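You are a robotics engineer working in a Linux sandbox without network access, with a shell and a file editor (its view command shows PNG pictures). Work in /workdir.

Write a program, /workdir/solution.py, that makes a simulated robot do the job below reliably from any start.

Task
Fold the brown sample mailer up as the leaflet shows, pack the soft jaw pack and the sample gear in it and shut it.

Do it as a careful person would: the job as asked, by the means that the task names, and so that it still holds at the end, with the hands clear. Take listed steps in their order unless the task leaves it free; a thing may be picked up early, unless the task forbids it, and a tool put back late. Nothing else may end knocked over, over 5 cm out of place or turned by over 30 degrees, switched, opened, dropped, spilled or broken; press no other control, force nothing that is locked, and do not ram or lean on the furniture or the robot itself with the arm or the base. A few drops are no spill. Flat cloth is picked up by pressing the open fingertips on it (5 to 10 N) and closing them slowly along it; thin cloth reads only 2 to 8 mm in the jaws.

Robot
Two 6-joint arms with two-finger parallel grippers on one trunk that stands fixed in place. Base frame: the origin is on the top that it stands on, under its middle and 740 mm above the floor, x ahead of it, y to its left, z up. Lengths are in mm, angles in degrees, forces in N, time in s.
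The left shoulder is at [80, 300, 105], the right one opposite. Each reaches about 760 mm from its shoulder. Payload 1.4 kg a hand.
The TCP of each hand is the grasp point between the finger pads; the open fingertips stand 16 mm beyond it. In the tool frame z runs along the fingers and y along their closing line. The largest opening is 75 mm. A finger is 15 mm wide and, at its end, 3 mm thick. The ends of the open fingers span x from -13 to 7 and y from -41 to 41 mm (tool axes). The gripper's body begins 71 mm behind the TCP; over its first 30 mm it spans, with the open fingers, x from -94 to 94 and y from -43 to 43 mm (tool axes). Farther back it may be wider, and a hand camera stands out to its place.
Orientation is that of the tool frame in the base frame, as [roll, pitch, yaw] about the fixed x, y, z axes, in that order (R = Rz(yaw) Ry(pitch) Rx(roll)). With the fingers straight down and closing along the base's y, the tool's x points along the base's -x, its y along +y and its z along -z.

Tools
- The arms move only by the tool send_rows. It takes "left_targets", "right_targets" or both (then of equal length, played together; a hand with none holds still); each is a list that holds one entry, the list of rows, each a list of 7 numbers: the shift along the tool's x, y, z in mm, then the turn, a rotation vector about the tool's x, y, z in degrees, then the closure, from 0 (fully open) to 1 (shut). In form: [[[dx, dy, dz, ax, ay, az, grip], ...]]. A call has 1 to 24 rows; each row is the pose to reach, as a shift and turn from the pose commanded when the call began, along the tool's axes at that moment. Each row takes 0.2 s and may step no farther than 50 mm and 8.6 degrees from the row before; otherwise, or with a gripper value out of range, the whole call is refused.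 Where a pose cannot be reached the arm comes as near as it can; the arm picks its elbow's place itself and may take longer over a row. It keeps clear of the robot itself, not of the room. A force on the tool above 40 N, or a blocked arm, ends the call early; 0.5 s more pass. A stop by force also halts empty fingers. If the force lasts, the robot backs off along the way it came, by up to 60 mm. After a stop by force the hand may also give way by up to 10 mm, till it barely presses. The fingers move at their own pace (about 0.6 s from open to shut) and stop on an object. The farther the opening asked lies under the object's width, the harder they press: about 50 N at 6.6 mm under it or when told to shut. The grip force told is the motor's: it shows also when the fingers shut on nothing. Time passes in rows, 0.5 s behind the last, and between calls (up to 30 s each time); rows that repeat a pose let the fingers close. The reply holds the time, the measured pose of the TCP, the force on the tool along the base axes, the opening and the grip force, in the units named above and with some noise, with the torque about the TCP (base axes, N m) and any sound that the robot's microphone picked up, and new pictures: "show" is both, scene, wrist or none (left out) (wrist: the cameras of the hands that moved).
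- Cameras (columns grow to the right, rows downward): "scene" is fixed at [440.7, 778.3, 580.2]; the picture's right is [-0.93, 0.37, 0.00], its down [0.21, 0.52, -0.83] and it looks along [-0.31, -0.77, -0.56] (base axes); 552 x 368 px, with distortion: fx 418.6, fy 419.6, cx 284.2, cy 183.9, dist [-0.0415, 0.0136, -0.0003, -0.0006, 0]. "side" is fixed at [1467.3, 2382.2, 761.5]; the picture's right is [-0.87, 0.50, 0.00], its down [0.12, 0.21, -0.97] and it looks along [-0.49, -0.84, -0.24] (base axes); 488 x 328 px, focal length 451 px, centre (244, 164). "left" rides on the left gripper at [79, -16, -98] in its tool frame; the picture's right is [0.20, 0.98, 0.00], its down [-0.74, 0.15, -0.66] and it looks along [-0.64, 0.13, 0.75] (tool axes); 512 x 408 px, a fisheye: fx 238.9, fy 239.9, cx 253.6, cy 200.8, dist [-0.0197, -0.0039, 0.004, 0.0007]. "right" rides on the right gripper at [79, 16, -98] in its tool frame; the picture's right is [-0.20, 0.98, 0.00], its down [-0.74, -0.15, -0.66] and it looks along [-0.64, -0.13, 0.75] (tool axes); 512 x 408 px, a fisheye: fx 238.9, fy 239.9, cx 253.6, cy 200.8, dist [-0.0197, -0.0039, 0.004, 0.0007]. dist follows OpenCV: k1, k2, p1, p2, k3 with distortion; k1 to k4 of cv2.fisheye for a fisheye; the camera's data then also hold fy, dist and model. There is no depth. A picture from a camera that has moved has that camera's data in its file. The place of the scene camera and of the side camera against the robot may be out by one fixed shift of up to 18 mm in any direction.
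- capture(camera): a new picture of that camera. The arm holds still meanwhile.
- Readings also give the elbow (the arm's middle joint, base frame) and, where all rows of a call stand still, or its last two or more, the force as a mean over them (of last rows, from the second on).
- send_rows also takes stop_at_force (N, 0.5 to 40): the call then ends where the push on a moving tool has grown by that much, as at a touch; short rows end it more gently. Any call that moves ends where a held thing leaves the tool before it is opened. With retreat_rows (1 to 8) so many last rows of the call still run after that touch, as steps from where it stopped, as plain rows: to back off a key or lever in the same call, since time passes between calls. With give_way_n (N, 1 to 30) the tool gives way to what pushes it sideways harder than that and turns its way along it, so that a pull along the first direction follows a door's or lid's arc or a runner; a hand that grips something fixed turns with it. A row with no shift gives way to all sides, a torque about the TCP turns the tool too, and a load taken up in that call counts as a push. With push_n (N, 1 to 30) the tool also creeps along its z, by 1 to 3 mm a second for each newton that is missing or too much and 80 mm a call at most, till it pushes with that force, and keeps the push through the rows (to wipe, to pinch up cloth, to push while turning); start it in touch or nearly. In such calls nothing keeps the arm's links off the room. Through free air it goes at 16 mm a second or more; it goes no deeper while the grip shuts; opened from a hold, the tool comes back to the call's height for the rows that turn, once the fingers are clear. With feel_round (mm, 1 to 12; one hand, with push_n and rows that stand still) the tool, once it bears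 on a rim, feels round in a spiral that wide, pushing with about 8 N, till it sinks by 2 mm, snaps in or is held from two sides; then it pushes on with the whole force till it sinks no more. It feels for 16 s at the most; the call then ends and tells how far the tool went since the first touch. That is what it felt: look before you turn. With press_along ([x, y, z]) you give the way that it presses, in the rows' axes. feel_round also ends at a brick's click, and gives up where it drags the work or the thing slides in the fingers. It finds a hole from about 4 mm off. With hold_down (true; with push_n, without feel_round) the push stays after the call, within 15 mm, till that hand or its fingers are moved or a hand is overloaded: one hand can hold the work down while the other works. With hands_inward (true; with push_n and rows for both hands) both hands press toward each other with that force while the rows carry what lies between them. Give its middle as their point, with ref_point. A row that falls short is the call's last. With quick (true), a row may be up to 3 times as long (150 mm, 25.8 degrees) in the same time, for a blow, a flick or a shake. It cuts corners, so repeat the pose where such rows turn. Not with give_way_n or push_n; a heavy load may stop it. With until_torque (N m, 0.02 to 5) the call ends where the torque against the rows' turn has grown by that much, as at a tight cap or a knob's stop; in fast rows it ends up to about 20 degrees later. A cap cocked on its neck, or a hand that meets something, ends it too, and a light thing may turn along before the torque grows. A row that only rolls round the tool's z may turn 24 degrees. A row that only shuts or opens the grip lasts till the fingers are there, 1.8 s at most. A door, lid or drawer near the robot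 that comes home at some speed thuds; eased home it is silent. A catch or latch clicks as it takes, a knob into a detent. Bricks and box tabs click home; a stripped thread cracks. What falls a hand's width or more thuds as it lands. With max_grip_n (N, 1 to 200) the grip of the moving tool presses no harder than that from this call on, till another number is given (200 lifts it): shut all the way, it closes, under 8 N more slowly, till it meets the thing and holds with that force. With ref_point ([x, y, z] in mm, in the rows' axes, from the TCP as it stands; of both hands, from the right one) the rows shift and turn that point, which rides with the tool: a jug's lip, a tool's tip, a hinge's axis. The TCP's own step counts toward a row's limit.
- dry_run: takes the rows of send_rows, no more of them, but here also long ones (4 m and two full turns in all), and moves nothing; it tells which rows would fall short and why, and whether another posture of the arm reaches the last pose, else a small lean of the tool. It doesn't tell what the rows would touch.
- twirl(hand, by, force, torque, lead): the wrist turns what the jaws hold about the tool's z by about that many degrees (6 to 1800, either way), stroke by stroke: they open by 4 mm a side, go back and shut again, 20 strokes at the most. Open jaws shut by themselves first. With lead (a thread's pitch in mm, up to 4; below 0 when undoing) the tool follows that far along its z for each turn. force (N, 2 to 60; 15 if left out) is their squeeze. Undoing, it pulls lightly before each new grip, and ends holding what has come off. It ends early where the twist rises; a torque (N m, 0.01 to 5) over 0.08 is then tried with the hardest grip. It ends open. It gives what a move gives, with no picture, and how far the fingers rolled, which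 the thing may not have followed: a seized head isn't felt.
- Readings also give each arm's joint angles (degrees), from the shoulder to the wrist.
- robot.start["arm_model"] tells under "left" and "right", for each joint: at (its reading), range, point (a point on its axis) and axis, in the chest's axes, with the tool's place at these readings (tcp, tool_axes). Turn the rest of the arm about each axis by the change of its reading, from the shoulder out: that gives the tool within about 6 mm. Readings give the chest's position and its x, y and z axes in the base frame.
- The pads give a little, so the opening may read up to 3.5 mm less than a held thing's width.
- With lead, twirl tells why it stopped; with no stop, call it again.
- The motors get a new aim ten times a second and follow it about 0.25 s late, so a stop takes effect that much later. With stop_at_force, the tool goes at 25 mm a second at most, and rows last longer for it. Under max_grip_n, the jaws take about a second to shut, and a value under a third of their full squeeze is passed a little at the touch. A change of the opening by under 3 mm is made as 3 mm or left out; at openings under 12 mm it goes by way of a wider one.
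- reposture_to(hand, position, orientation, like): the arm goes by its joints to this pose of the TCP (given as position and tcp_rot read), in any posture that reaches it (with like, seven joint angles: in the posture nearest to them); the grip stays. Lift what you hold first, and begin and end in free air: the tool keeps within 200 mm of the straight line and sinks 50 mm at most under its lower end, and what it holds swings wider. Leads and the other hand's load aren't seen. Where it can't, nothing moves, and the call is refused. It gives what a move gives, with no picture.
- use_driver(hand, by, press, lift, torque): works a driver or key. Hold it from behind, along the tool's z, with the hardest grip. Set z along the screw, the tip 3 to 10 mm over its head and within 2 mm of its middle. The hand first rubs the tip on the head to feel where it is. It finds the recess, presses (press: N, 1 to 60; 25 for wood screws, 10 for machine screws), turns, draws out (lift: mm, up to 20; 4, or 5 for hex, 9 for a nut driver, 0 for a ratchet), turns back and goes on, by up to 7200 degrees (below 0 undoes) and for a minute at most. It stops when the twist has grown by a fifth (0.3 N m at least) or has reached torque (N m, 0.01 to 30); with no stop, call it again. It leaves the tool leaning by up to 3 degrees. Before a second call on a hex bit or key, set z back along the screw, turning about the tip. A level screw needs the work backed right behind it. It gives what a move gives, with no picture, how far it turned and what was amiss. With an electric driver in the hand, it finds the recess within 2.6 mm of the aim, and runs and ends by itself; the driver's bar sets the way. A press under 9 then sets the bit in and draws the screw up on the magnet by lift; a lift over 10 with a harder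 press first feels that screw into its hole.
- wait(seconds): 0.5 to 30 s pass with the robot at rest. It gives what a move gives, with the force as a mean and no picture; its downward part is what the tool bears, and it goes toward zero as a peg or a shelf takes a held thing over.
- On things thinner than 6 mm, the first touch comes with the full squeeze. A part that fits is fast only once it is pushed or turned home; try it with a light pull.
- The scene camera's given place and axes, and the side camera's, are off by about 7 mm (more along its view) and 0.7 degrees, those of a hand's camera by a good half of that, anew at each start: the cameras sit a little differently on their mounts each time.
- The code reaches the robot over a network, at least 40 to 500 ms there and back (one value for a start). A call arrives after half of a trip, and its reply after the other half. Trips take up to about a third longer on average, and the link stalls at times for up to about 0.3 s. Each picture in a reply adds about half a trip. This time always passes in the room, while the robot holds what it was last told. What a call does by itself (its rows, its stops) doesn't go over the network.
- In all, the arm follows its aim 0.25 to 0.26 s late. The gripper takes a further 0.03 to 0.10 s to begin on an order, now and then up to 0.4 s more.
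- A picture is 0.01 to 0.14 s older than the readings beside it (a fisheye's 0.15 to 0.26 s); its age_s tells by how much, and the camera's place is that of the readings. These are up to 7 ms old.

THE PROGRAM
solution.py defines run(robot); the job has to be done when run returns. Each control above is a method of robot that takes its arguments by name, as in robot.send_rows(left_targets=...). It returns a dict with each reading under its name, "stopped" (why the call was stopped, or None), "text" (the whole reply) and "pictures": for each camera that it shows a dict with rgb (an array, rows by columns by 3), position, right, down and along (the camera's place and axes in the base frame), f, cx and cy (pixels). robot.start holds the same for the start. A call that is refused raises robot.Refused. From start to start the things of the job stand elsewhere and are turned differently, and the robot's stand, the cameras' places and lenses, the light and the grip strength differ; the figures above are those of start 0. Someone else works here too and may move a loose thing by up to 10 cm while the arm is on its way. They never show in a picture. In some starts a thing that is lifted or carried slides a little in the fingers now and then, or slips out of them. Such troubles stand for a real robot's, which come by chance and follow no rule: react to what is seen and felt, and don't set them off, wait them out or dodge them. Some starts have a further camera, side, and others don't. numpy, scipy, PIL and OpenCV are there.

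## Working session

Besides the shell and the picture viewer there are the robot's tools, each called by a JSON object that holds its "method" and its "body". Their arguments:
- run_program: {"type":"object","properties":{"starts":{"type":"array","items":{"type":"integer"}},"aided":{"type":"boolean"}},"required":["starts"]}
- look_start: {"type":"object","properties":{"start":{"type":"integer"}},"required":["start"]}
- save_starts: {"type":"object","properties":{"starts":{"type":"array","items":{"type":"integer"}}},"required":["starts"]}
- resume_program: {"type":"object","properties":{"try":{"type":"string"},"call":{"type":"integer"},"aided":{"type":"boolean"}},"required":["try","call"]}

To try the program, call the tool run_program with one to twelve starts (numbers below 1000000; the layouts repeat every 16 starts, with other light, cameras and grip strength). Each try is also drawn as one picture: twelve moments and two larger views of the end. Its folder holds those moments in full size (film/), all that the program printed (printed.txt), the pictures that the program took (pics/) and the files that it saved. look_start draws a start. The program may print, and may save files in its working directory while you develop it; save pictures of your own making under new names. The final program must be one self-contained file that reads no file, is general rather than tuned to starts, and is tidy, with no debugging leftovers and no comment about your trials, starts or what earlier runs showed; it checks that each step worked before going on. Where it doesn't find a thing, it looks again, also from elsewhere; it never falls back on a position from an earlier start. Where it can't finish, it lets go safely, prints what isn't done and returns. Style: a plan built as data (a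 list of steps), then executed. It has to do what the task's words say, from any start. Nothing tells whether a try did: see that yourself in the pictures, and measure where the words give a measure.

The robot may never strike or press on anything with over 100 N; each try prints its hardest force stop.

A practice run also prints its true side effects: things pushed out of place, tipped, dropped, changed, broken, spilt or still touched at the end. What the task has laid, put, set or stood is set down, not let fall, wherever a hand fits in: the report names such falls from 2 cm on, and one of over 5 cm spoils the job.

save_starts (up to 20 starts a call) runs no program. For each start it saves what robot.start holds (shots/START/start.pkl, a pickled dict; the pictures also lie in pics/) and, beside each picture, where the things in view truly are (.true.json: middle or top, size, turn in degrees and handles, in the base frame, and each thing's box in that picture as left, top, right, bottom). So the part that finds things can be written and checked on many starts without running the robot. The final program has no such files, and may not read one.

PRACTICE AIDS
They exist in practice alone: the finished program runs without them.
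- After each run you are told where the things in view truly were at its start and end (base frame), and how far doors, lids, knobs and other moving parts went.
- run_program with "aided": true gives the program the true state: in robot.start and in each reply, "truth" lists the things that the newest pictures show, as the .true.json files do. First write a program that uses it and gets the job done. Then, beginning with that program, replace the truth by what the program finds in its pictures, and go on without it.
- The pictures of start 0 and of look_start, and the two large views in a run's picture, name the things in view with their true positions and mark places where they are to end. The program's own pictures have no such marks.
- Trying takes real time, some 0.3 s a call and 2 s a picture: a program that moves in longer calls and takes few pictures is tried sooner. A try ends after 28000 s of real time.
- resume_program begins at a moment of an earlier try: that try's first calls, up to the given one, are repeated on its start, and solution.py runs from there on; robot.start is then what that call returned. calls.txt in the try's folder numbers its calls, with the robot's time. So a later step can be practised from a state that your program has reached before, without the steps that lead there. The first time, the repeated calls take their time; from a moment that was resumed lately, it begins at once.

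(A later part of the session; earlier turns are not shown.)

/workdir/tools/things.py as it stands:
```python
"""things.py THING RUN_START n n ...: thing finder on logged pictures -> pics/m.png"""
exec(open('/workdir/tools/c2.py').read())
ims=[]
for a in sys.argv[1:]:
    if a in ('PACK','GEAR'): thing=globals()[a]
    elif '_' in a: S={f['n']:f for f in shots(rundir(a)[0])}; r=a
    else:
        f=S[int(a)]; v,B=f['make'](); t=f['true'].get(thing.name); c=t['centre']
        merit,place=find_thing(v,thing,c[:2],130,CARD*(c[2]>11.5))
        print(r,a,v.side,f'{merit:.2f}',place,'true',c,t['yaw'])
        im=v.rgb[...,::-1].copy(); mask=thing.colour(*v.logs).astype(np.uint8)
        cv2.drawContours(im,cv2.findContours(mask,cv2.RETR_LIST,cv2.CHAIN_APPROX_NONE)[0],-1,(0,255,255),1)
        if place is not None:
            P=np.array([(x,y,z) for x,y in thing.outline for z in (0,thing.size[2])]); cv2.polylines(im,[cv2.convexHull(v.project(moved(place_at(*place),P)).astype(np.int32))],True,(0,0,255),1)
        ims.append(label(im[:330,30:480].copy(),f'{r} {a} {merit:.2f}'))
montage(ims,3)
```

```bash
cd /workdir; cat v2/rig.py v2/touch.py v2/things.py
```

```text
# ---------------------------------------------------------------- Moving and looking

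STIFFNESS = np.array([80, 80, 80, 10, 10, 10.0])
FRICTION = np.array([0.2, 0.4, 0.4, 0.3, 0.3, 0.35])
LONGEST_LEAD = 92
GOOD_FIT = 0.5

# In the mailer's frame: the pose of the point between the fingertips, the opening, and the force and the torque (N m) to press with.
Aim = namedtuple("Aim", "T width load", defaults=[np.zeros((2, 3))])


def pressing(aim, force, at=None):
    """The aim with a further force, which acts at a point or else between the fingertips."""
    lever = np.zeros(3) if at is None else np.asarray(at) - aim.T[:3, 3]
    return aim._replace(load=aim.load + [force, np.cross(lever, force) / 1000])


def shifted(aim, by):
    return aim._replace(T=pose(p=by) @ aim.T)


def raised(aim, by):
    return shifted(aim, (0, 0, by))


def backed(aim, by):
    """The aim drawn back along the fingers."""
    return Aim(aim.T @ pose(p=(0, 0, -by)), aim.width)


def mirrored(aim, g):
    """The aim for the mailer's left side (g = 1), or its mirror image for the right side (g = -1)."""
    S = np.diag([1, g, 1, 1.0])
    return Aim(S @ aim.T @ S, aim.width, aim.load * [(1, g, 1), (g, 1, g)])


class Rig:
    """Moves the fingertips to true places in the mailer's frame, and keeps the belief up to date."""

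    def __init__(self, robot):
        self.robot, self.last, self.clicks, self.attempt = robot, dict(robot.start), 0, 0
        self.things, self.held, self.inside = {}, {}, {}
        views = {s: View(robot.start["pictures"][s]) for s in SIDES}
        self.cast = {s: views[s].colour_cast() for s in SIDES}
        self.belief = Belief({s: inv(self.reading(s)) @ views[s].T for s in SIDES})
        self.width = {s: self.opening(s) for s in SIDES}
        self.sent, self.goal, self.load, self.drag = {}, {}, {}, {}
        self.settle()

    def call(self, name, **args):
        try:
            reply = getattr(self.robot, name)(**args)
        except self.robot.Refused as refusal:
            raise Trouble(f"{name} was refused: {refusal}")
        self.last.update(reply)
        self.clicks += sum(line.count("click") for line in reply["text"].split("\n") if line.startswith("heard"))
        return reply

    def reading(self, s):
        return pose(Rotation.from_euler("xyz", self.last[s + "_tcp_rot"], degrees=True).as_matrix(), self.last[s + "_position"])

    def joints(self, s):
        return ik(s, self.reading(s))

    def opening(self, s):
        return self.last[s + "_gripper_width"]

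    def tips(self, s):
        """Where the point between the fingertips is now, in the mailer's frame."""
        return inv(self.belief.mailer()) @ self.belief.tool(s, self.joints(s)) @ TIP

    def aim(self, s):
        """The aim that the hand was last sent to."""
        M = self.belief.mailer()
        return Aim(inv(M) @ self.belief.tool(s, self.goal[s]) @ TIP, self.width[s], self.load[s] @ M[:3, :3])

    def on_table(self, T, width):
        """The aim for a pose that is given in the robot's frame."""
        return Aim(inv(self.belief.mailer()) @ T, width)

    def settle(self):
        """Makes the poses that the arms are in their commanded poses."""
        for s in SIDES:
            self.sent[s], self.goal[s], self.load[s], self.drag[s] = self.reading(s), self.joints(s), np.zeros((2, 3)), np.zeros(6)
            self.call("reposture_to", hand=s, position=list(self.last[s + "_position"]), orientation=list(self.last[s + "_tcp_rot"]))

    def tool(self, T):
        return self.belief.mailer() @ T @ inv(TIP)

    def solve(self, s, T):
        q = self.belief.joints(s, self.tool(T))
        if not ((LO < q) & (q < HI)).all():
            raise OutOfReach(f"the {s} hand cannot reach {self.tool(T)[:3, 3].round()}")
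        return q

    def ease(self, s, aims, card=False):
        """How easily a hand reaches these aims; with card, the standing card counts too."""
        room = Room(s, [], self.belief.mailer(), self.belief.angles() if card else {})
        return room.ease(np.array([ik(s, self.tool(aim.T)) for aim in aims]), aims[0].width)

    def travel(self, s, aim, **options):
        """Goes to an aim through free air."""
        M, other = self.belief.mailer(), OTHER[s]
        balls = [part[0] for part in arm_balls(other, [ik(other, self.tool(self.tips(other)))], self.opening(other))]
        balls += [(x, y, 0, thing.size[0] / 2 + 4) for thing, (x, y, _) in self.things.items()]
        self.solve(s, aim.T)
        q, widths = Room(s, balls, M, self.belief.angles()).route(ik(s, self.tool(self.aim(s).T)), ik(s, self.tool(aim.T)), (self.width[s], aim.width))
        way = [Aim(inv(M) @ T @ TIP, aim.width + 6 * np.trunc((width - aim.width) / 6)) for T, width in zip(fk(s, q), widths)]
        self.move({s: way[:0:-2][::-1] + [aim]}, 48, 12, **options)

    def move(self, paths, mm=25, deg=6, **options):
        """Plays a list of aims for each hand, in step with each other, at so many mm and degrees a row."""
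        rows, here = {s: [] for s in paths}, {s: self.aim(s) for s in paths}
        try:
            for k in range(max(map(len, paths.values()))):
                there = {s: path[min(k, len(path) - 1)] for s, path in paths.items()}
                count = int(np.ceil(max(max(*apart(here[s].T, there[s].T) / (mm, deg), norm(here[s].load - there[s].load) / 5, 0.5) for s in paths)))
                for s, (a, b) in ((s, (here[s], there[s])) for s in paths):
                    for t in np.arange(1, count + 1) / count:
                        load = (a.load + (b.load - a.load) * t) @ self.belief.mailer()[:3, :3].T
                        rows[s].append((self.command(s, self.solve(s, between(a.T, b.T, t)), load), b.width))
                here = there
            self.send(rows, **options)
        except Trouble:
            self.settle()
            raise

    def command(self, s, q, load):
        """The pose to command so that the soft joints come to q while the fingertips press with that load."""
        self.drag[s] = np.clip(self.drag[s] + (q - self.goal[s]) / 0.5, -1, 1)
        self.goal[s], self.load[s] = q, load
        J = jacobian(s, q)
        lead = J.T @ np.r_[load[0] / 1000, load[1]] / STIFFNESS
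        lead /= max(1, norm(J[:3] @ lead) / LONGEST_LEAD)
        return fk(s, np.clip(q + np.degrees(lead) + FRICTION * self.drag[s], LO + 0.5, HI - 0.5))

    def send(self, rows, **options):
        """Sends poses with openings, cut into steps and calls that the robot takes."""
        steps, before = {s: [] for s in rows}, dict(self.sent)
        for row in zip(*rows.values()):
            count = 1 + int(max(max(apart(before[s], T) / (48, 8.4)) for s, (T, _) in zip(rows, row)))
            for s, (T, width) in zip(rows, row):
                steps[s] += [(between(before[s], T, t), width) for t in np.arange(1, count + 1) / count]
                before[s] = T
        total = len(steps[next(iter(steps))])
        for k in range(0, total, 24):
            targets = {}
            for s, part in steps.items():
                targets[s + "_targets"] = [[[*difference(self.sent[s], T).tolist(), float(np.clip(1 - width / 75, 0, 1))] for T, width in part[k:k + 24]]]
                self.sent[s], self.width[s] = part[k:k + 24][-1]
            reply = self.call("send_rows", **targets, **options)
            let_slip = re.match(r"stopped in row (\d+).*left the tool", reply["stopped"] or "")
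            if let_slip and not self.held:
                rest = {s: steps.get(s, [(self.sent[s], self.width[s])] * total)[min(k + int(let_slip[1]), total) - 1:] for s in SIDES}
                self.sent = {s: self.reading(s) for s in SIDES}
                return self.send(rest)
            if reply["stopped"]:
                raise Trouble(reply["stopped"])
            if "out of reach" in reply["text"]:
                raise OutOfReach("a pose was out of reach")

    def shut(self, s):
        """Shuts the fingers where they are, and waits until they press."""
        self.send({s: [(self.sent[s], 0)]})
        for _ in range(4):
            if self.last[s + "_grasp_force"] < 8:
                self.wait(0.5)

    def wait(self, seconds):
        self.call("wait", seconds=seconds)

    def picture(self, s):
        """A picture from a hand's camera, with the joints' readings and the camera's true pose."""
        view = View(self.call("capture", camera=s)["pictures"][s], self.cast[s])
        view.side, view.joints, view.opening = s, self.joints(s), self.opening(s)
        view.T = self.belief.mailer() @ self.belief.eye(s, view.joints)
        for g in (1, -1):
            view.hide((FINGER_CORNERS + (0, self.opening(s) / 2, 0)) * (1, g, 1), self.belief.mount(s))
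        return view

    def look(self, s):
        return self.study(self.picture(s))

    def study(self, view):
        """Takes in what a picture shows of the mailer, with the folds that are yet to be sought; False if it doesn't fit."""
        fit = self.belief.fit(view)
        if fit["score"] < 0.8:
            other = self.belief.moved_to(seek_card([view], self.belief.angles(), self.belief.place(), 18, 6))
            if other.fit(view)["score"] > max(fit["score"] + 0.12, GOOD_FIT):
                self.note(f"shifted {other.place() - self.belief.place()} {fit['score']:.2f}")  #D
                self.belief, fit = other, other.fit(view)
        if fit["score"] < GOOD_FIT:
            return False
        belief = self.belief
        (eye, angles), sought = fit["state"], belief.unsure()
        for name, doubt in sought.items():
            if NAMES.index(PANELS[name][0]) in belief.known_panels():
                angle = scan_fold(view, eye, angles, belief.known_panels() + borne_by(name), name, doubt)
                if angle is not None:
                    angles[name] = angle
                    belief.expect(name, angle, 2)
        belief.accept(fit if sought == belief.unsure() else belief.fit(view))
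        return True

    def seek(self, views, mm, deg):
        """Finds the mailer anew, within so many mm and degrees of where it was."""
        before = self.belief
        self.belief = before.moved_to(seek_card(views, before.angles(), before.place(), mm, deg))
        if any([self.study(view) for view in views]):
            return True
        self.belief = before
        return False
# ---------------------------------------------------------------- Bearing on flaps

CREASE = 1.05e-3 * np.pi / 180
FINGERS = np.array([(x, g * np.interp(h, [0, 16, 36, 56], [2.5, 6, 12, 21]), -h) for h in range(0, 52, 2) for g in (1, 0, -1)
                    for x in np.linspace(-5.5 - np.interp(h, [0, 16, 36, 56], [0, 13, 31, 58]), 5.5, 8)])


def touch(angles, name, point, turn, rest=None, gap=0.0):
    """The aim at which the shut fingers bear on a flap's outer face near a point of it; given its angle at rest, they press to hold it there."""
    _, hinge, way, outline = PANELS[name]
    F = folded(angles)[name]
    T = hand(moved(F, (*point, 0)), *turn)
    P = moved(inv(F) @ T, FINGERS)
    P = P[depth_inside(outline, P[:, :2]) > -0.5]
    deepest = P[P[:, 2].argmax()]
    aim = shifted(Aim(T, 0), -F[:3, 2] * (deepest[2] + gap))
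    if rest is None:
        return aim
    bend, lever = angles[name] - rest, (deepest - hinge) @ way / 1000
    torque = CREASE * norm(outline[0] - outline[-1]) * min(bend, 0.42 * bend + 7)
    return pressing(aim, F[:3, 2] * torque * lever / (lever ** 2 + 0.006 ** 2), moved(F, (*deepest[:2], 0)))
# ---------------------------------------------------------------- Finding the things to pack

# size: length, width (across the grip) and height. turns: the yaws of the hand, against the thing's own, that can grip it.
Thing = namedtuple("Thing", "name size outline turns colour")
PACK = Thing("soft jaw pack", (85, 45, 20), ((42.5, 22.5), (-42.5, 22.5), (-42.5, -22.5), (42.5, -22.5)), (0, 180),
             lambda r, g, b: (b - g > 0.15) & (b - r > 0.3))
GEAR = Thing("sample gear", (52, 52, 18), tuple((25 * np.cos(a), 25 * np.sin(a)) for a in np.arange(16) * np.pi / 8), range(0, 360, 20),
             lambda r, g, b: (g - b > 0.45) & (r - g > 0.05) | (abs(r - g - 0.05) < 0.07) & (g > 5.42))


def find_thing(view, thing, about, reach, floor=0.0):
    """Where the thing's shape covers its colour best, within reach of a point: how well (0 to 1), and its place."""
    mask = cv2.morphologyEx(thing.colour(*view.logs).astype(np.uint8), cv2.MORPH_CLOSE, np.ones((7, 7), np.uint8))
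    corners = np.array([(x, y, floor + z) for x, y in thing.outline for z in (0, thing.size[2])])
    clear = (view.blind == 0) | (mask > 0)

    def shape(place, scale=1.0):
        image = np.zeros_like(mask)
        uv = view.project(moved(place_at(*place), corners * (scale, scale, 1)))
        cv2.fillConvexPoly(image, cv2.convexHull(np.clip(8 * uv, -8000, 12000).astype(np.int32)), 1, shift=3)
        return image > 0

    def merit(place):
        inside = shape(place)
        both, size = np.count_nonzero(inside & blob), np.count_nonzero(inside)
        return both / (max(np.count_nonzero(inside & clear), 0.8 * size, 150) + np.count_nonzero(blob) - both)

    grid = np.stack(np.meshgrid(*[np.arange(c - reach, c + reach, 3.0) for c in about[:2]]), -1)
    plan = remapped(mask.astype(np.float32), view.project(np.dstack([grid, np.full(grid.shape[:2], floor + 0.7 * thing.size[2])])))
    peaks = cv2.GaussianBlur(plan, (0, 0), 4) - cv2.GaussianBlur(plan, (0, 0), 12)
    found = [(0, None)]
    while peaks.max() > 0.25 and len(found) < 5:
        centre = grid.reshape(-1, 2)[peaks.argmax()]
        peaks[norm(grid - centre, axis=2) < 45] = 0
        blob = (mask > 0) & np.any([shape((*centre, yaw), 1.6) for yaw in range(0, 180, 30)], 0)
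        place = max((np.r_[centre, yaw] for yaw in range(0, 180, 20)), key=merit)
        for step in (8, 8, 4, 4, 2, 2, 1, 1):
            for axis in np.eye(3):
                place = max((place + k * step * axis for k in (0, 1, -1)), key=merit)
        around = shape(place, 1.6) & ~shape(place) & clear
        on_table = around.any() and np.mean((view.brown + mask)[around] == 0) > 0.45
        found.append((merit(place) * (floor > 0 or on_table and not shape(place)[[0, -1]].any()), place))
    return max(found, key=lambda pair: pair[0])


def litter(view, spots, radius, besides):
    """The share of the table round each spot that isn't bare; what lies at the points besides doesn't count."""
    disc = np.array([(x, y) for x in range(-radius, radius + 1, 4) for y in range(-radius, radius + 1, 4) if np.hypot(x, y) <= radius])
    xy = spots[:, None] + disc
    tones = remapped(view.tones, view.project(np.dstack([xy, 0 * xy[..., 0]])))
    odd = (abs(tones - np.median(tones, (0, 1))) > (0.45, 0.25, 0.25)).any(2)
    return (odd & (norm(xy[:, :, None] - besides, axis=3).min(2) > 20)).mean(1)
```

```bash
cd /workdir; cat v2/ops2.py v2/plan.py
```

```text
# ---------------------------------------------------------------- Steps: the things to pack

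SEARCH = [((290, 365, 125), 75, 5, 15), ((230, 200, 110), 60, 0, 0), ((380, 350, 110), 90, 0, 10), ((250, 400, 110), 50, 5, 10), ((280, 150, 130), 85, 15, 10)]


def find(rig, thing):
    """Seeks a thing on the table, first on the side where it was last seen; gives the picture that shows it."""
    sides = sorted(SIDES, key=lambda s: -SIGN[s] * rig.things.get(thing, (0, 1 if thing is PACK else -1))[1])
    for watch in SEARCH:
        for s in sides:
            park(rig, OTHER[s])
            go_watch(rig, s, *watch)
            view = rig.picture(s)
            merit, place = find_thing(view, thing, (230, 220 * SIGN[s]), 260)
            if merit > 0.78:
                rig.things[thing] = place
                return view
    raise Trouble(f"the {thing.name} is not to be found")


def over(rig, place, z, lean, width):
    return rig.on_table(hand((*place[:2], z), place[2], lean), width)


def glide(rig, a, b, lean):
    """From one place to another, just clear of the table."""
    return [over(rig, place, 13, lean, 0) for place in np.linspace(a, b, 8)]


def best_grip(rig, thing, lean, goal):
    """How to take a thing and glide it to the place that goal(hand, yaw) gives: how easy it is, the hand, and the hand's place and yaw."""
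    x, y, yaw = rig.things[thing]
    ways = [(s, np.array([x, y, wrapped(yaw + turn)])) for s in SIDES for turn in thing.turns]
    ways = [(rig.ease(s, [over(rig, p, z, lean, 75) for p in (at, goal(s, at[2])) for z in (6, 70)] + glide(rig, at, goal(s, at[2]), lean), card=True), s, at)
            for s, at in ways]
    whim = np.random.default_rng(rig.attempt)
    return max(ways, key=lambda way: min(way[0], 14) - abs(way[2][2]) / 40 + SIGN[way[1]] * y / 100 + whim.uniform(0, 2 * rig.attempt))


def take(rig, thing, s, at, lean):
    """Looks at the thing from above, and takes it; gives the hand's place and yaw."""
    def seen(within):
        merit, place = find_thing(rig.picture(s), thing, at, 130)
        if merit > 0.6:
            rig.things[thing] = place
            turn = wrapped(2 * (place[2] - at[2])) / 2 if thing is PACK else 0
            rig.note(f"{thing.name[-4:]} {merit:.2f} {place[:2] - at[:2]}")  #D
            if norm(place[:2] - at[:2]) < within and abs(turn) < 15:
                return np.r_[place[:2], at[2] + turn]
        raise Trouble(f"the {thing.name} is not where it was")

    park(rig, OTHER[s])
    rig.travel(s, over(rig, at, 70, lean, 75), max_grip_n=25)
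    at = seen(22)
    rig.move({s: [over(rig, at, 35, lean, 75)]}, 15)
    at = (at + seen(12)) / 2
    rig.move({s: [over(rig, at, 6, lean, 75)]}, 12)
    rig.shut(s)
    rig.held[s] = thing
    convey(rig, s, [over(rig, at, 13, lean, 0)], 7)
    del rig.things[thing]
    return at


def convey(rig, s, aims, mm):
    rig.move({s: aims}, mm)
    if abs(rig.opening(s) + 1 - rig.held[s].size[1]) > 6:
        raise Trouble(f"the {rig.held.pop(s).name} is not in the fingers")


def put_down(rig, s, aim, up=50):
    """Sets what is held down with a light press, and draws the opened fingers away."""
    free = aim._replace(width=rig.held[s].size[1] + 12)
    convey(rig, s, [aim, pressing(aim, -3 * Z), pressing(aim, -3 * Z)], 6)
    del rig.held[s]
    rig.move({s: [raised(free, 1)] * 3 + [backed(free, 30), raised(free, up)]}, 15)


def swept(rig, points):
    """How near the blank comes to each point while it is turned round."""
    places = np.vstack([rig.belief.place(), stations(rig.belief.place(), SIDEWAYS), stations(SIDEWAYS, FACING)])
    return cKDTree(np.vstack([moved(place_at(*place), EDGE_PLACE)[:, :2] for place in places])).query(points)[0]


def footprint(thing, place):
    return moved(place_at(*place), [(x * k, y * k, 0) for x, y in thing.outline for k in (0.35, 1)])[:, :2]


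def set_aside(rig, thing, view):
    """Moves a thing to a bare spot beside the mailer's way, from where it is easy to pack."""
    g = np.sign(rig.things[thing][1])
    spots = np.array([(x, g * y) for x in range(280, 321, 10) for y in range(300, 391, 10)], float)
    cost = (200 * litter(view, spots, 46, footprint(thing, rig.things[thing])) + np.maximum(thing.size[0] / 2 + 40 - swept(rig, spots), 0)
            + norm(spots - (295, 320 * g), axis=1) / 12)

    def goal(s, yaw):
        return np.r_[spots[cost.argmin()], 0 if thing is PACK else np.clip(yaw, -70, 70)]

    (_, s, at), lean = max(((best_grip(rig, thing, lean, goal), lean) for lean in (0, -15, 15, -28, 28)), key=lambda way: min(way[0][0], 8))
    at = take(rig, thing, s, at, lean)
    place = goal(s, at[2])
    rig.note(f"aside {place}")  #D
    convey(rig, s, glide(rig, at, place, lean), 18)
    put_down(rig, s, over(rig, place, 6, lean, 0))
    rig.things[thing] = place


def clear_away(rig, thing):
    """Sees to it that a thing lies out of the way of the turning blank and of the hands."""
    for _ in range(3):
        view = find(rig, thing)
        if swept(rig, footprint(thing, rig.things[thing])).min() > 32:
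            return True
        set_aside(rig, thing, view)
    return False


def packed(rig, thing):
    """Looks into the box: whether the thing lies on its bottom."""
    for s in sorted(SIDES, key=lambda s: norm(rig.tips(s)[:2, 3])):
        park(rig, OTHER[s])
        rig.travel(s, Aim(hand((-5, -30 * SIGN[s], 110), 180, 22), 75))
        view = rig.picture(s)
        rig.study(view)
        merit, place = find_thing(view, thing, rig.belief.place(), 100, CARD)
        rig.note(f"inside {merit:.2f}")  #D
        if merit > 0.45 and (abs(moved(inv(rig.belief.mailer()), (*place[:2], 0))[:2]) < (45, 75)).all():
            rig.inside[thing] = moved(inv(rig.belief.mailer()), (*place[:2], 0))[1]
            return True
    return False


def pack(rig, thing):
    lean = 28
    if rig.attempt and packed(rig, thing):
        return True

    def beside(s, yaw=None):
        x, y, turn = rig.belief.place()
        return np.array([max(x, 290), y + 225 * SIGN[s], wrapped(turn + 180)])

    for _ in range(3):
        view = find(rig, thing)
        ease, s, at = best_grip(rig, thing, lean, beside)
        if ease > 2:
            break
        set_aside(rig, thing, view)
    x, y = (-3, 30) if thing is PACK else (-6, 32)
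    y *= -np.sign(sum(rig.inside.values())) or -SIGN[s]

    def inside(z, shift=0):
        return Aim(hand((x + shift, y, z), 180, lean), 0)

    park(rig, OTHER[s])
    approach(rig, s, inside(115)._replace(width=75))
    at = take(rig, thing, s, at, lean)
    convey(rig, s, glide(rig, at, beside(s), lean) + [over(rig, beside(s), 88, lean, 0), inside(88)], 25)
    for shift in (0, 7, -7, 13, -13):
        convey(rig, s, [inside(85, shift), inside(56, shift), inside(56, shift)], 12)
        rig.note(f"z{rig.tips(s)[2, 3]:.0f} w{rig.opening(s)}")  #D
        if rig.tips(s)[2, 3] < 61:
            convey(rig, s, [inside(18, shift)], 14)
            put_down(rig, s, inside(8, shift), 100)
            return packed(rig, thing)
    raise Trouble(f"the {thing.name} does not go into the box")


# ---------------------------------------------------------------- Steps: the lid


def lid_frame(angle):
    """On the lid's crease, with z along the lid and x towards its inner side."""
    return pose(rot(Y, angle), (-57, 0, 63))


def inspect(rig, name, s):
    """The angle of a fold of the lid, seen from close beside the box, first by this hand."""
    for s, *where in [(s, (10, -140, 120), 172, 10, -40), (OTHER[s], (10, -140, 120), 172, 10, -40), (s, (40, -135, 115), 160, 18, -32)]:
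        rig.travel(s, mirrored(Aim(hand(*where), 0), SIGN[s]))
        if rig.look(s) and name not in rig.belief.unsure():
            break
    return fold_angle(rig, name)


def hold_lid(rig, g):
    """The hand that isn't on side g takes the lid by its top and presses the box down through it."""
    s = worker(-g)

    def grasp(lid, width=0, down=0, ahead=0):
        F = lid_frame(lid)
        T = pose(rot(Y, -8), moved(F, (ahead, -50, 98))) @ hand((0, 0, 0), 90, 52)
        return mirrored(pressing(Aim(T, width), -down * F[:3, 2]), g)

    approach(rig, s, shifted(grasp(fold_angle(rig, "lid"), 50, ahead=3), (-5, -50 * g, 14)), max_grip_n=50)
    grip_card(rig, s, grasp(rig.belief.angles()["lid"], 50, ahead=3), "the lid")
    rig.move({s: [grasp(-10), grasp(-10, 0, 6)]})
    rig.belief.expect("lid", -10, 3)
    rig.belief.shake(2, 1)


def fold_wing(rig, g):
    """Bends a wing round until it lies almost flat on the lid, so that it springs back no farther than square."""
    s, F, name = worker(g), lid_frame(-10), side_part(g, "wing")

    def push(angle, width=70, bearing=True, radius=32):
        way = np.array([np.sin(np.radians(angle)), np.cos(np.radians(angle)), 0])
        p = (0, 87, 70) + radius * way
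        aim = Aim(F @ hand(p, np.interp(angle, [45, 135], [250, 264]), 63) @ pose(p=(0, -width / 2, 0)), width)
        force = F[:3, :3] @ np.cross(way, Z) * np.interp(angle, [0, 135], [0.3, 3.3]) * bearing
        return mirrored(pressing(aim, force, moved(F, p)), g)

    rest = inspect(rig, name, s) if name in rig.belief.unsure() else rig.belief.angles()[name]
    park(rig, s)
    hold_lid(rig, g)
    behind, free = push(max(rest - 35, -45), 50 if rest < 45 else 70, False, 44), push(80, 70, False)
    approach(rig, s, shifted(behind, (0, 70 * g, 20)), max_grip_n=50)
    rig.belief.expect(name, 90, 7)
    rig.move({s: [shifted(behind, (0, 40 * g, 0)), behind]})
    rig.move({s: [push(a) for a in np.linspace(rest - 10, 135, 9)] + [push(140, 45), push(148, 30, False)] + [push(155, 17 - 3 * rig.attempt, False)] * 2}, 10)
    rig.wait(4)
    rig.spy(s, "wing held")  #D
    rig.move({s: [push(135, 45, False), push(110, 70, False), free, shifted(free, (0, 50 * g, 10))]}, 15)
    release(rig, OTHER[s], 50, (-5, -50 * g, 14))
    rig.belief.expect("lid", -18, 6)
    rig.belief.shake(3, 2)
    return inspect(rig, name, s) > 85


def hold_side(rig, g):
    """The hand that isn't on side g presses on the top of its side wall."""
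    s, holder = worker(-g), mirrored(Aim(hand((-10, -94.5, 65), 172, 10, -40), 0), g)
    park(rig, OTHER[s])
    approach(rig, s, backed(holder, 70))
    hold(rig, s, holder, 18)
    rig.note(f"holder {rig.tips(s)[:3, 3]}")  #D
    if rig.tips(s)[2, 3] < 54:
        raise Trouble(f"the {s} hand has slid off the side wall")


def bend_tuck(rig, g):
    s = worker(g)

    def grasp(lid, tuck, width=0, torque=0):
        F = lid_frame(lid) @ pose(rot(Y, tuck), (0, 0, 109.5))
        return mirrored(Aim(F @ hand((0, 12, 24), 270, 45), width, np.array([(0, 0, 0), (0, torque, 0)])), g)

    def around():
        return grasp(rig.belief.angles()["lid"] - 4, min(rig.belief.angles()["tuck"] + 18, 60), 50)

    fold_angle(rig, "tuck")
    hold_side(rig, g)
    approach(rig, s, shifted(around(), (0, 105 * g, 0)), max_grip_n=40)
    grip_card(rig, s, around(), "the tuck flap")
    rig.belief.expect("tuck", 60, 7)
    rig.belief.expect("lid", -20, 6)
    rig.move({s: [grasp(-25, 50, 0, 0.1), grasp(-30, 80, 0, 0.15), grasp(-32, 108, 0, 0.2)]})
    rig.wait(4)
    rig.spy(s, "bent")  #D
    rig.move({s: [grasp(-28, 85), grasp(-24, 65)]})
    release(rig, s, 40)
    let_go(rig, OTHER[s])
    rig.belief.shake(2, 1)
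    return inspect(rig, "tuck", OTHER[s]) > 50


# Shutting: the angles of lid and tuck flap, how far up the lid the rear fingertip bears, the hand's tilt, the opening, and the push on each.
SHUT = np.array([(-20, 61, 92, -2, 70, 0, 0), (10, 61, 94, -8, 75, 0.8, 0), (44, 61, 94, -12, 75, 1.3, 0), (46, 61, 86, -9, 56, 1.4, 0),
                 (48, 88, 84, 10, 45, 0.6, 2.4), (52, 111, 84, 30, 36, 1.8, 4.1), (62, 111, 84, 39, 36.5, 2, 4.1), (69, 106, 84, 42, 38.5, 1.8, 3.5),
                 (74, 100, 86, 30, 60, 3, 0), (88, 90, 92, 5, 70, 4, 0), (90, 90, 92, 5, 70, 12, 0)])


def shut_lid(rig, g):
    """One finger lowers the lid while the other bends the tuck flap in, so that it passes inside the front wall."""
    s, rest = worker(g), fold_angle(rig, "lid")

    def push(u, gap=0.0):
        lid, tuck, up, tilt, width, on_lid, on_tuck = row_at(SHUT, u)
        F = lid_frame(max(rest, lid) if u >= 1 else np.interp(u, [0, 1], [rest, max(rest, lid)]))
        p = moved(F, (-1.5 - gap, np.interp(u, [1, 2], [45, 5]), up))
        T = pose(rot(Y, tilt), p) @ hand((width / 2, 0, 3), 270, np.interp(u, [1, 2], [55, 35]))
        return mirrored(pressing(Aim(T, width), on_lid * spoke(-lid) + on_tuck * spoke(-lid - tuck)), g)

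    hold_side(rig, g)
    approach(rig, s, shifted(push(0, 15), (0, 85 * g, 0)), max_grip_n=20)
    rig.belief.expect("lid", 70, 15)
    rig.move({s: [push(0, 15)]})
    rig.move({s: [push(u) for u in np.linspace(0, 5, 16)[1:]]}, 12)
    trim = push(5).T[:3, 3] - rig.tips(s)[:3, 3]
    rig.spy(s, "shut5")  #D
    rig.move({s: [shifted(push(u), trim) for u in np.linspace(5, 7, 7)[1:]]}, 12)
    rig.spy(s, "shut7")  #D
    rig.move({s: [shifted(push(u), trim) for u in np.linspace(7, 10, 10)[1:]]}, 12)
    rig.wait(4)
    let_go(rig, s, 60)
    let_go(rig, OTHER[s])
    rig.belief.expect("lid", 88, 15)
    rig.belief.expect("tuck", 88, 3)
    rig.belief.shake(3, 2)
    park(rig, s)
    rig.wait(5)
    shut = inspect(rig, "lid", OTHER[s]) > 86
    if not shut:
        rig.belief.expect("tuck", 65, 12)
    park(rig, *SIDES)
    return shut
# ---------------------------------------------------------------- The plan

# action gives whether it has worked. place: where the mailer has to lie for it.
Step = namedtuple("Step", "what action args place tries", defaults=[(), None, 4])

PLAN = [
    Step("find the mailer", find_mailer, tries=2),
    Step("make room on the side of the soft jaw pack", clear_away, (PACK,), tries=6),
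    Step("make room on the side of the sample gear", clear_away, (GEAR,), tries=6),
    Step("lift the front wall", lift_front, tries=7),
    Step("stand the front wall up", raise_front),
    Step("lift the tuck flap", lift_tuck, (), SIDEWAYS, 7),
    Step("stand the back wall up", raise_back, (), SIDEWAYS),
    Step("lift the edge of the first side", lift_side, (-1,), FACING, 7),
    Step("lift the edge of the second side", lift_side, (1,), FACING, 7),
    Step("fold in the ears of the second side", fold_ears, (1,), FACING),
    Step("fold in the ears of the first side", fold_ears, (-1,), FACING),
    Step("roll in the first side", roll_side, (-1,), FACING),
    Step("roll in the second side", roll_side, (1,), FACING),
    Step("pack the soft jaw pack", pack, (PACK,), FACING, 6),
    Step("pack the sample gear", pack, (GEAR,), FACING, 6),
    Step("fold in the first wing", fold_wing, (1,), FACING),
    Step("fold in the second wing", fold_wing, (-1,), FACING),
    Step("bend the tuck flap", bend_tuck, (1,), FACING),
    Step("shut the lid", shut_lid, (1,), FACING),
]


def free_hands(rig):
    """Sets down what is held, opens the fingers a little and draws them back."""
    for s in sorted(SIDES, key=lambda s: rig.load[s].any()):
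        try:
            here = Aim(rig.tips(s), rig.width[s])
            if s in rig.held and rig.opening(s) > 30:
                rig.move({s: [shifted(here, ((0, 185 * -SIGN[s], here.T[2, 3]) - here.T[:3, 3]) * (here.T[2, 3] > 50))]})
                put_down(rig, s, raised(rig.aim(s), 7 - here.T[2, 3]))
            elif norm(here.T[:3, 3] * (1, 1, 2)) < 330 or here.T[2, 3] < 60:
                free = here._replace(width=min(rig.opening(s) + 20, 75))
                rig.move({s: [here, free, free, backed(free, 50)]}, 12)
        except Trouble:
            pass
        rig.held.pop(s, None)


def carry_out(rig, step):
    """Tries a step until it has worked; after a trouble the hands let go and the mailer is sought again."""
    lost, slack = False, 18
    for rig.attempt in range(step.tries):
        try:
            if lost:
                free_hands(rig)
                rig.belief.loosen(rig.belief.unsure(), 25)
                if step.action is not find_mailer:
                    locate(rig)
            lost = False
            if step.place:
                bring(rig, step.place, slack)
            if step.action(rig, *step.args):
                return True
            print(f"  failed {rig.n}", rig.status())  #D
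        except Trouble as trouble:
            print(f"Could not {step.what} yet: {trouble}.")
            print(f"  {rig.n}", rig.status())  #D
            lost, slack = True, 7 if isinstance(trouble, OutOfReach) else 18
        rig.tries = getattr(rig, "tries", 0) + 1  #D
        if rig.attempt + 1 >= (4 if step.tries > 4 else 2) and os.path.exists("/workdir/impatient"): break  #D
    return False


def run(robot):
    rig = Rig(robot)
    for k, step in enumerate(PLAN):
        if k < getattr(rig, "next", 0): continue  #D
        rig.next, rig.tag = k, step.what; rig.mark(k)  #D
        if k and os.path.exists("/workdir/stop.txt") and k >= int(open("/workdir/stop.txt").read()): return  #D
        if not carry_out(rig, step):
            print("Not done: " + "; ".join(later.what for later in PLAN[k:]) + ".")
            free_hands(rig)
            return
        print(f"{k}@{rig.n}", rig.status())  #D
        if os.path.exists("/workdir/probe.py"): exec(open("/workdir/probe.py").read(), dict(globals(), rig=rig, k=k))  #D
    print("The mailer is folded, packed and shut.")
_run = run  #D
def run(robot):  #D
    try: _run(robot)  #D
    finally: Rig.save(None)  #D
```

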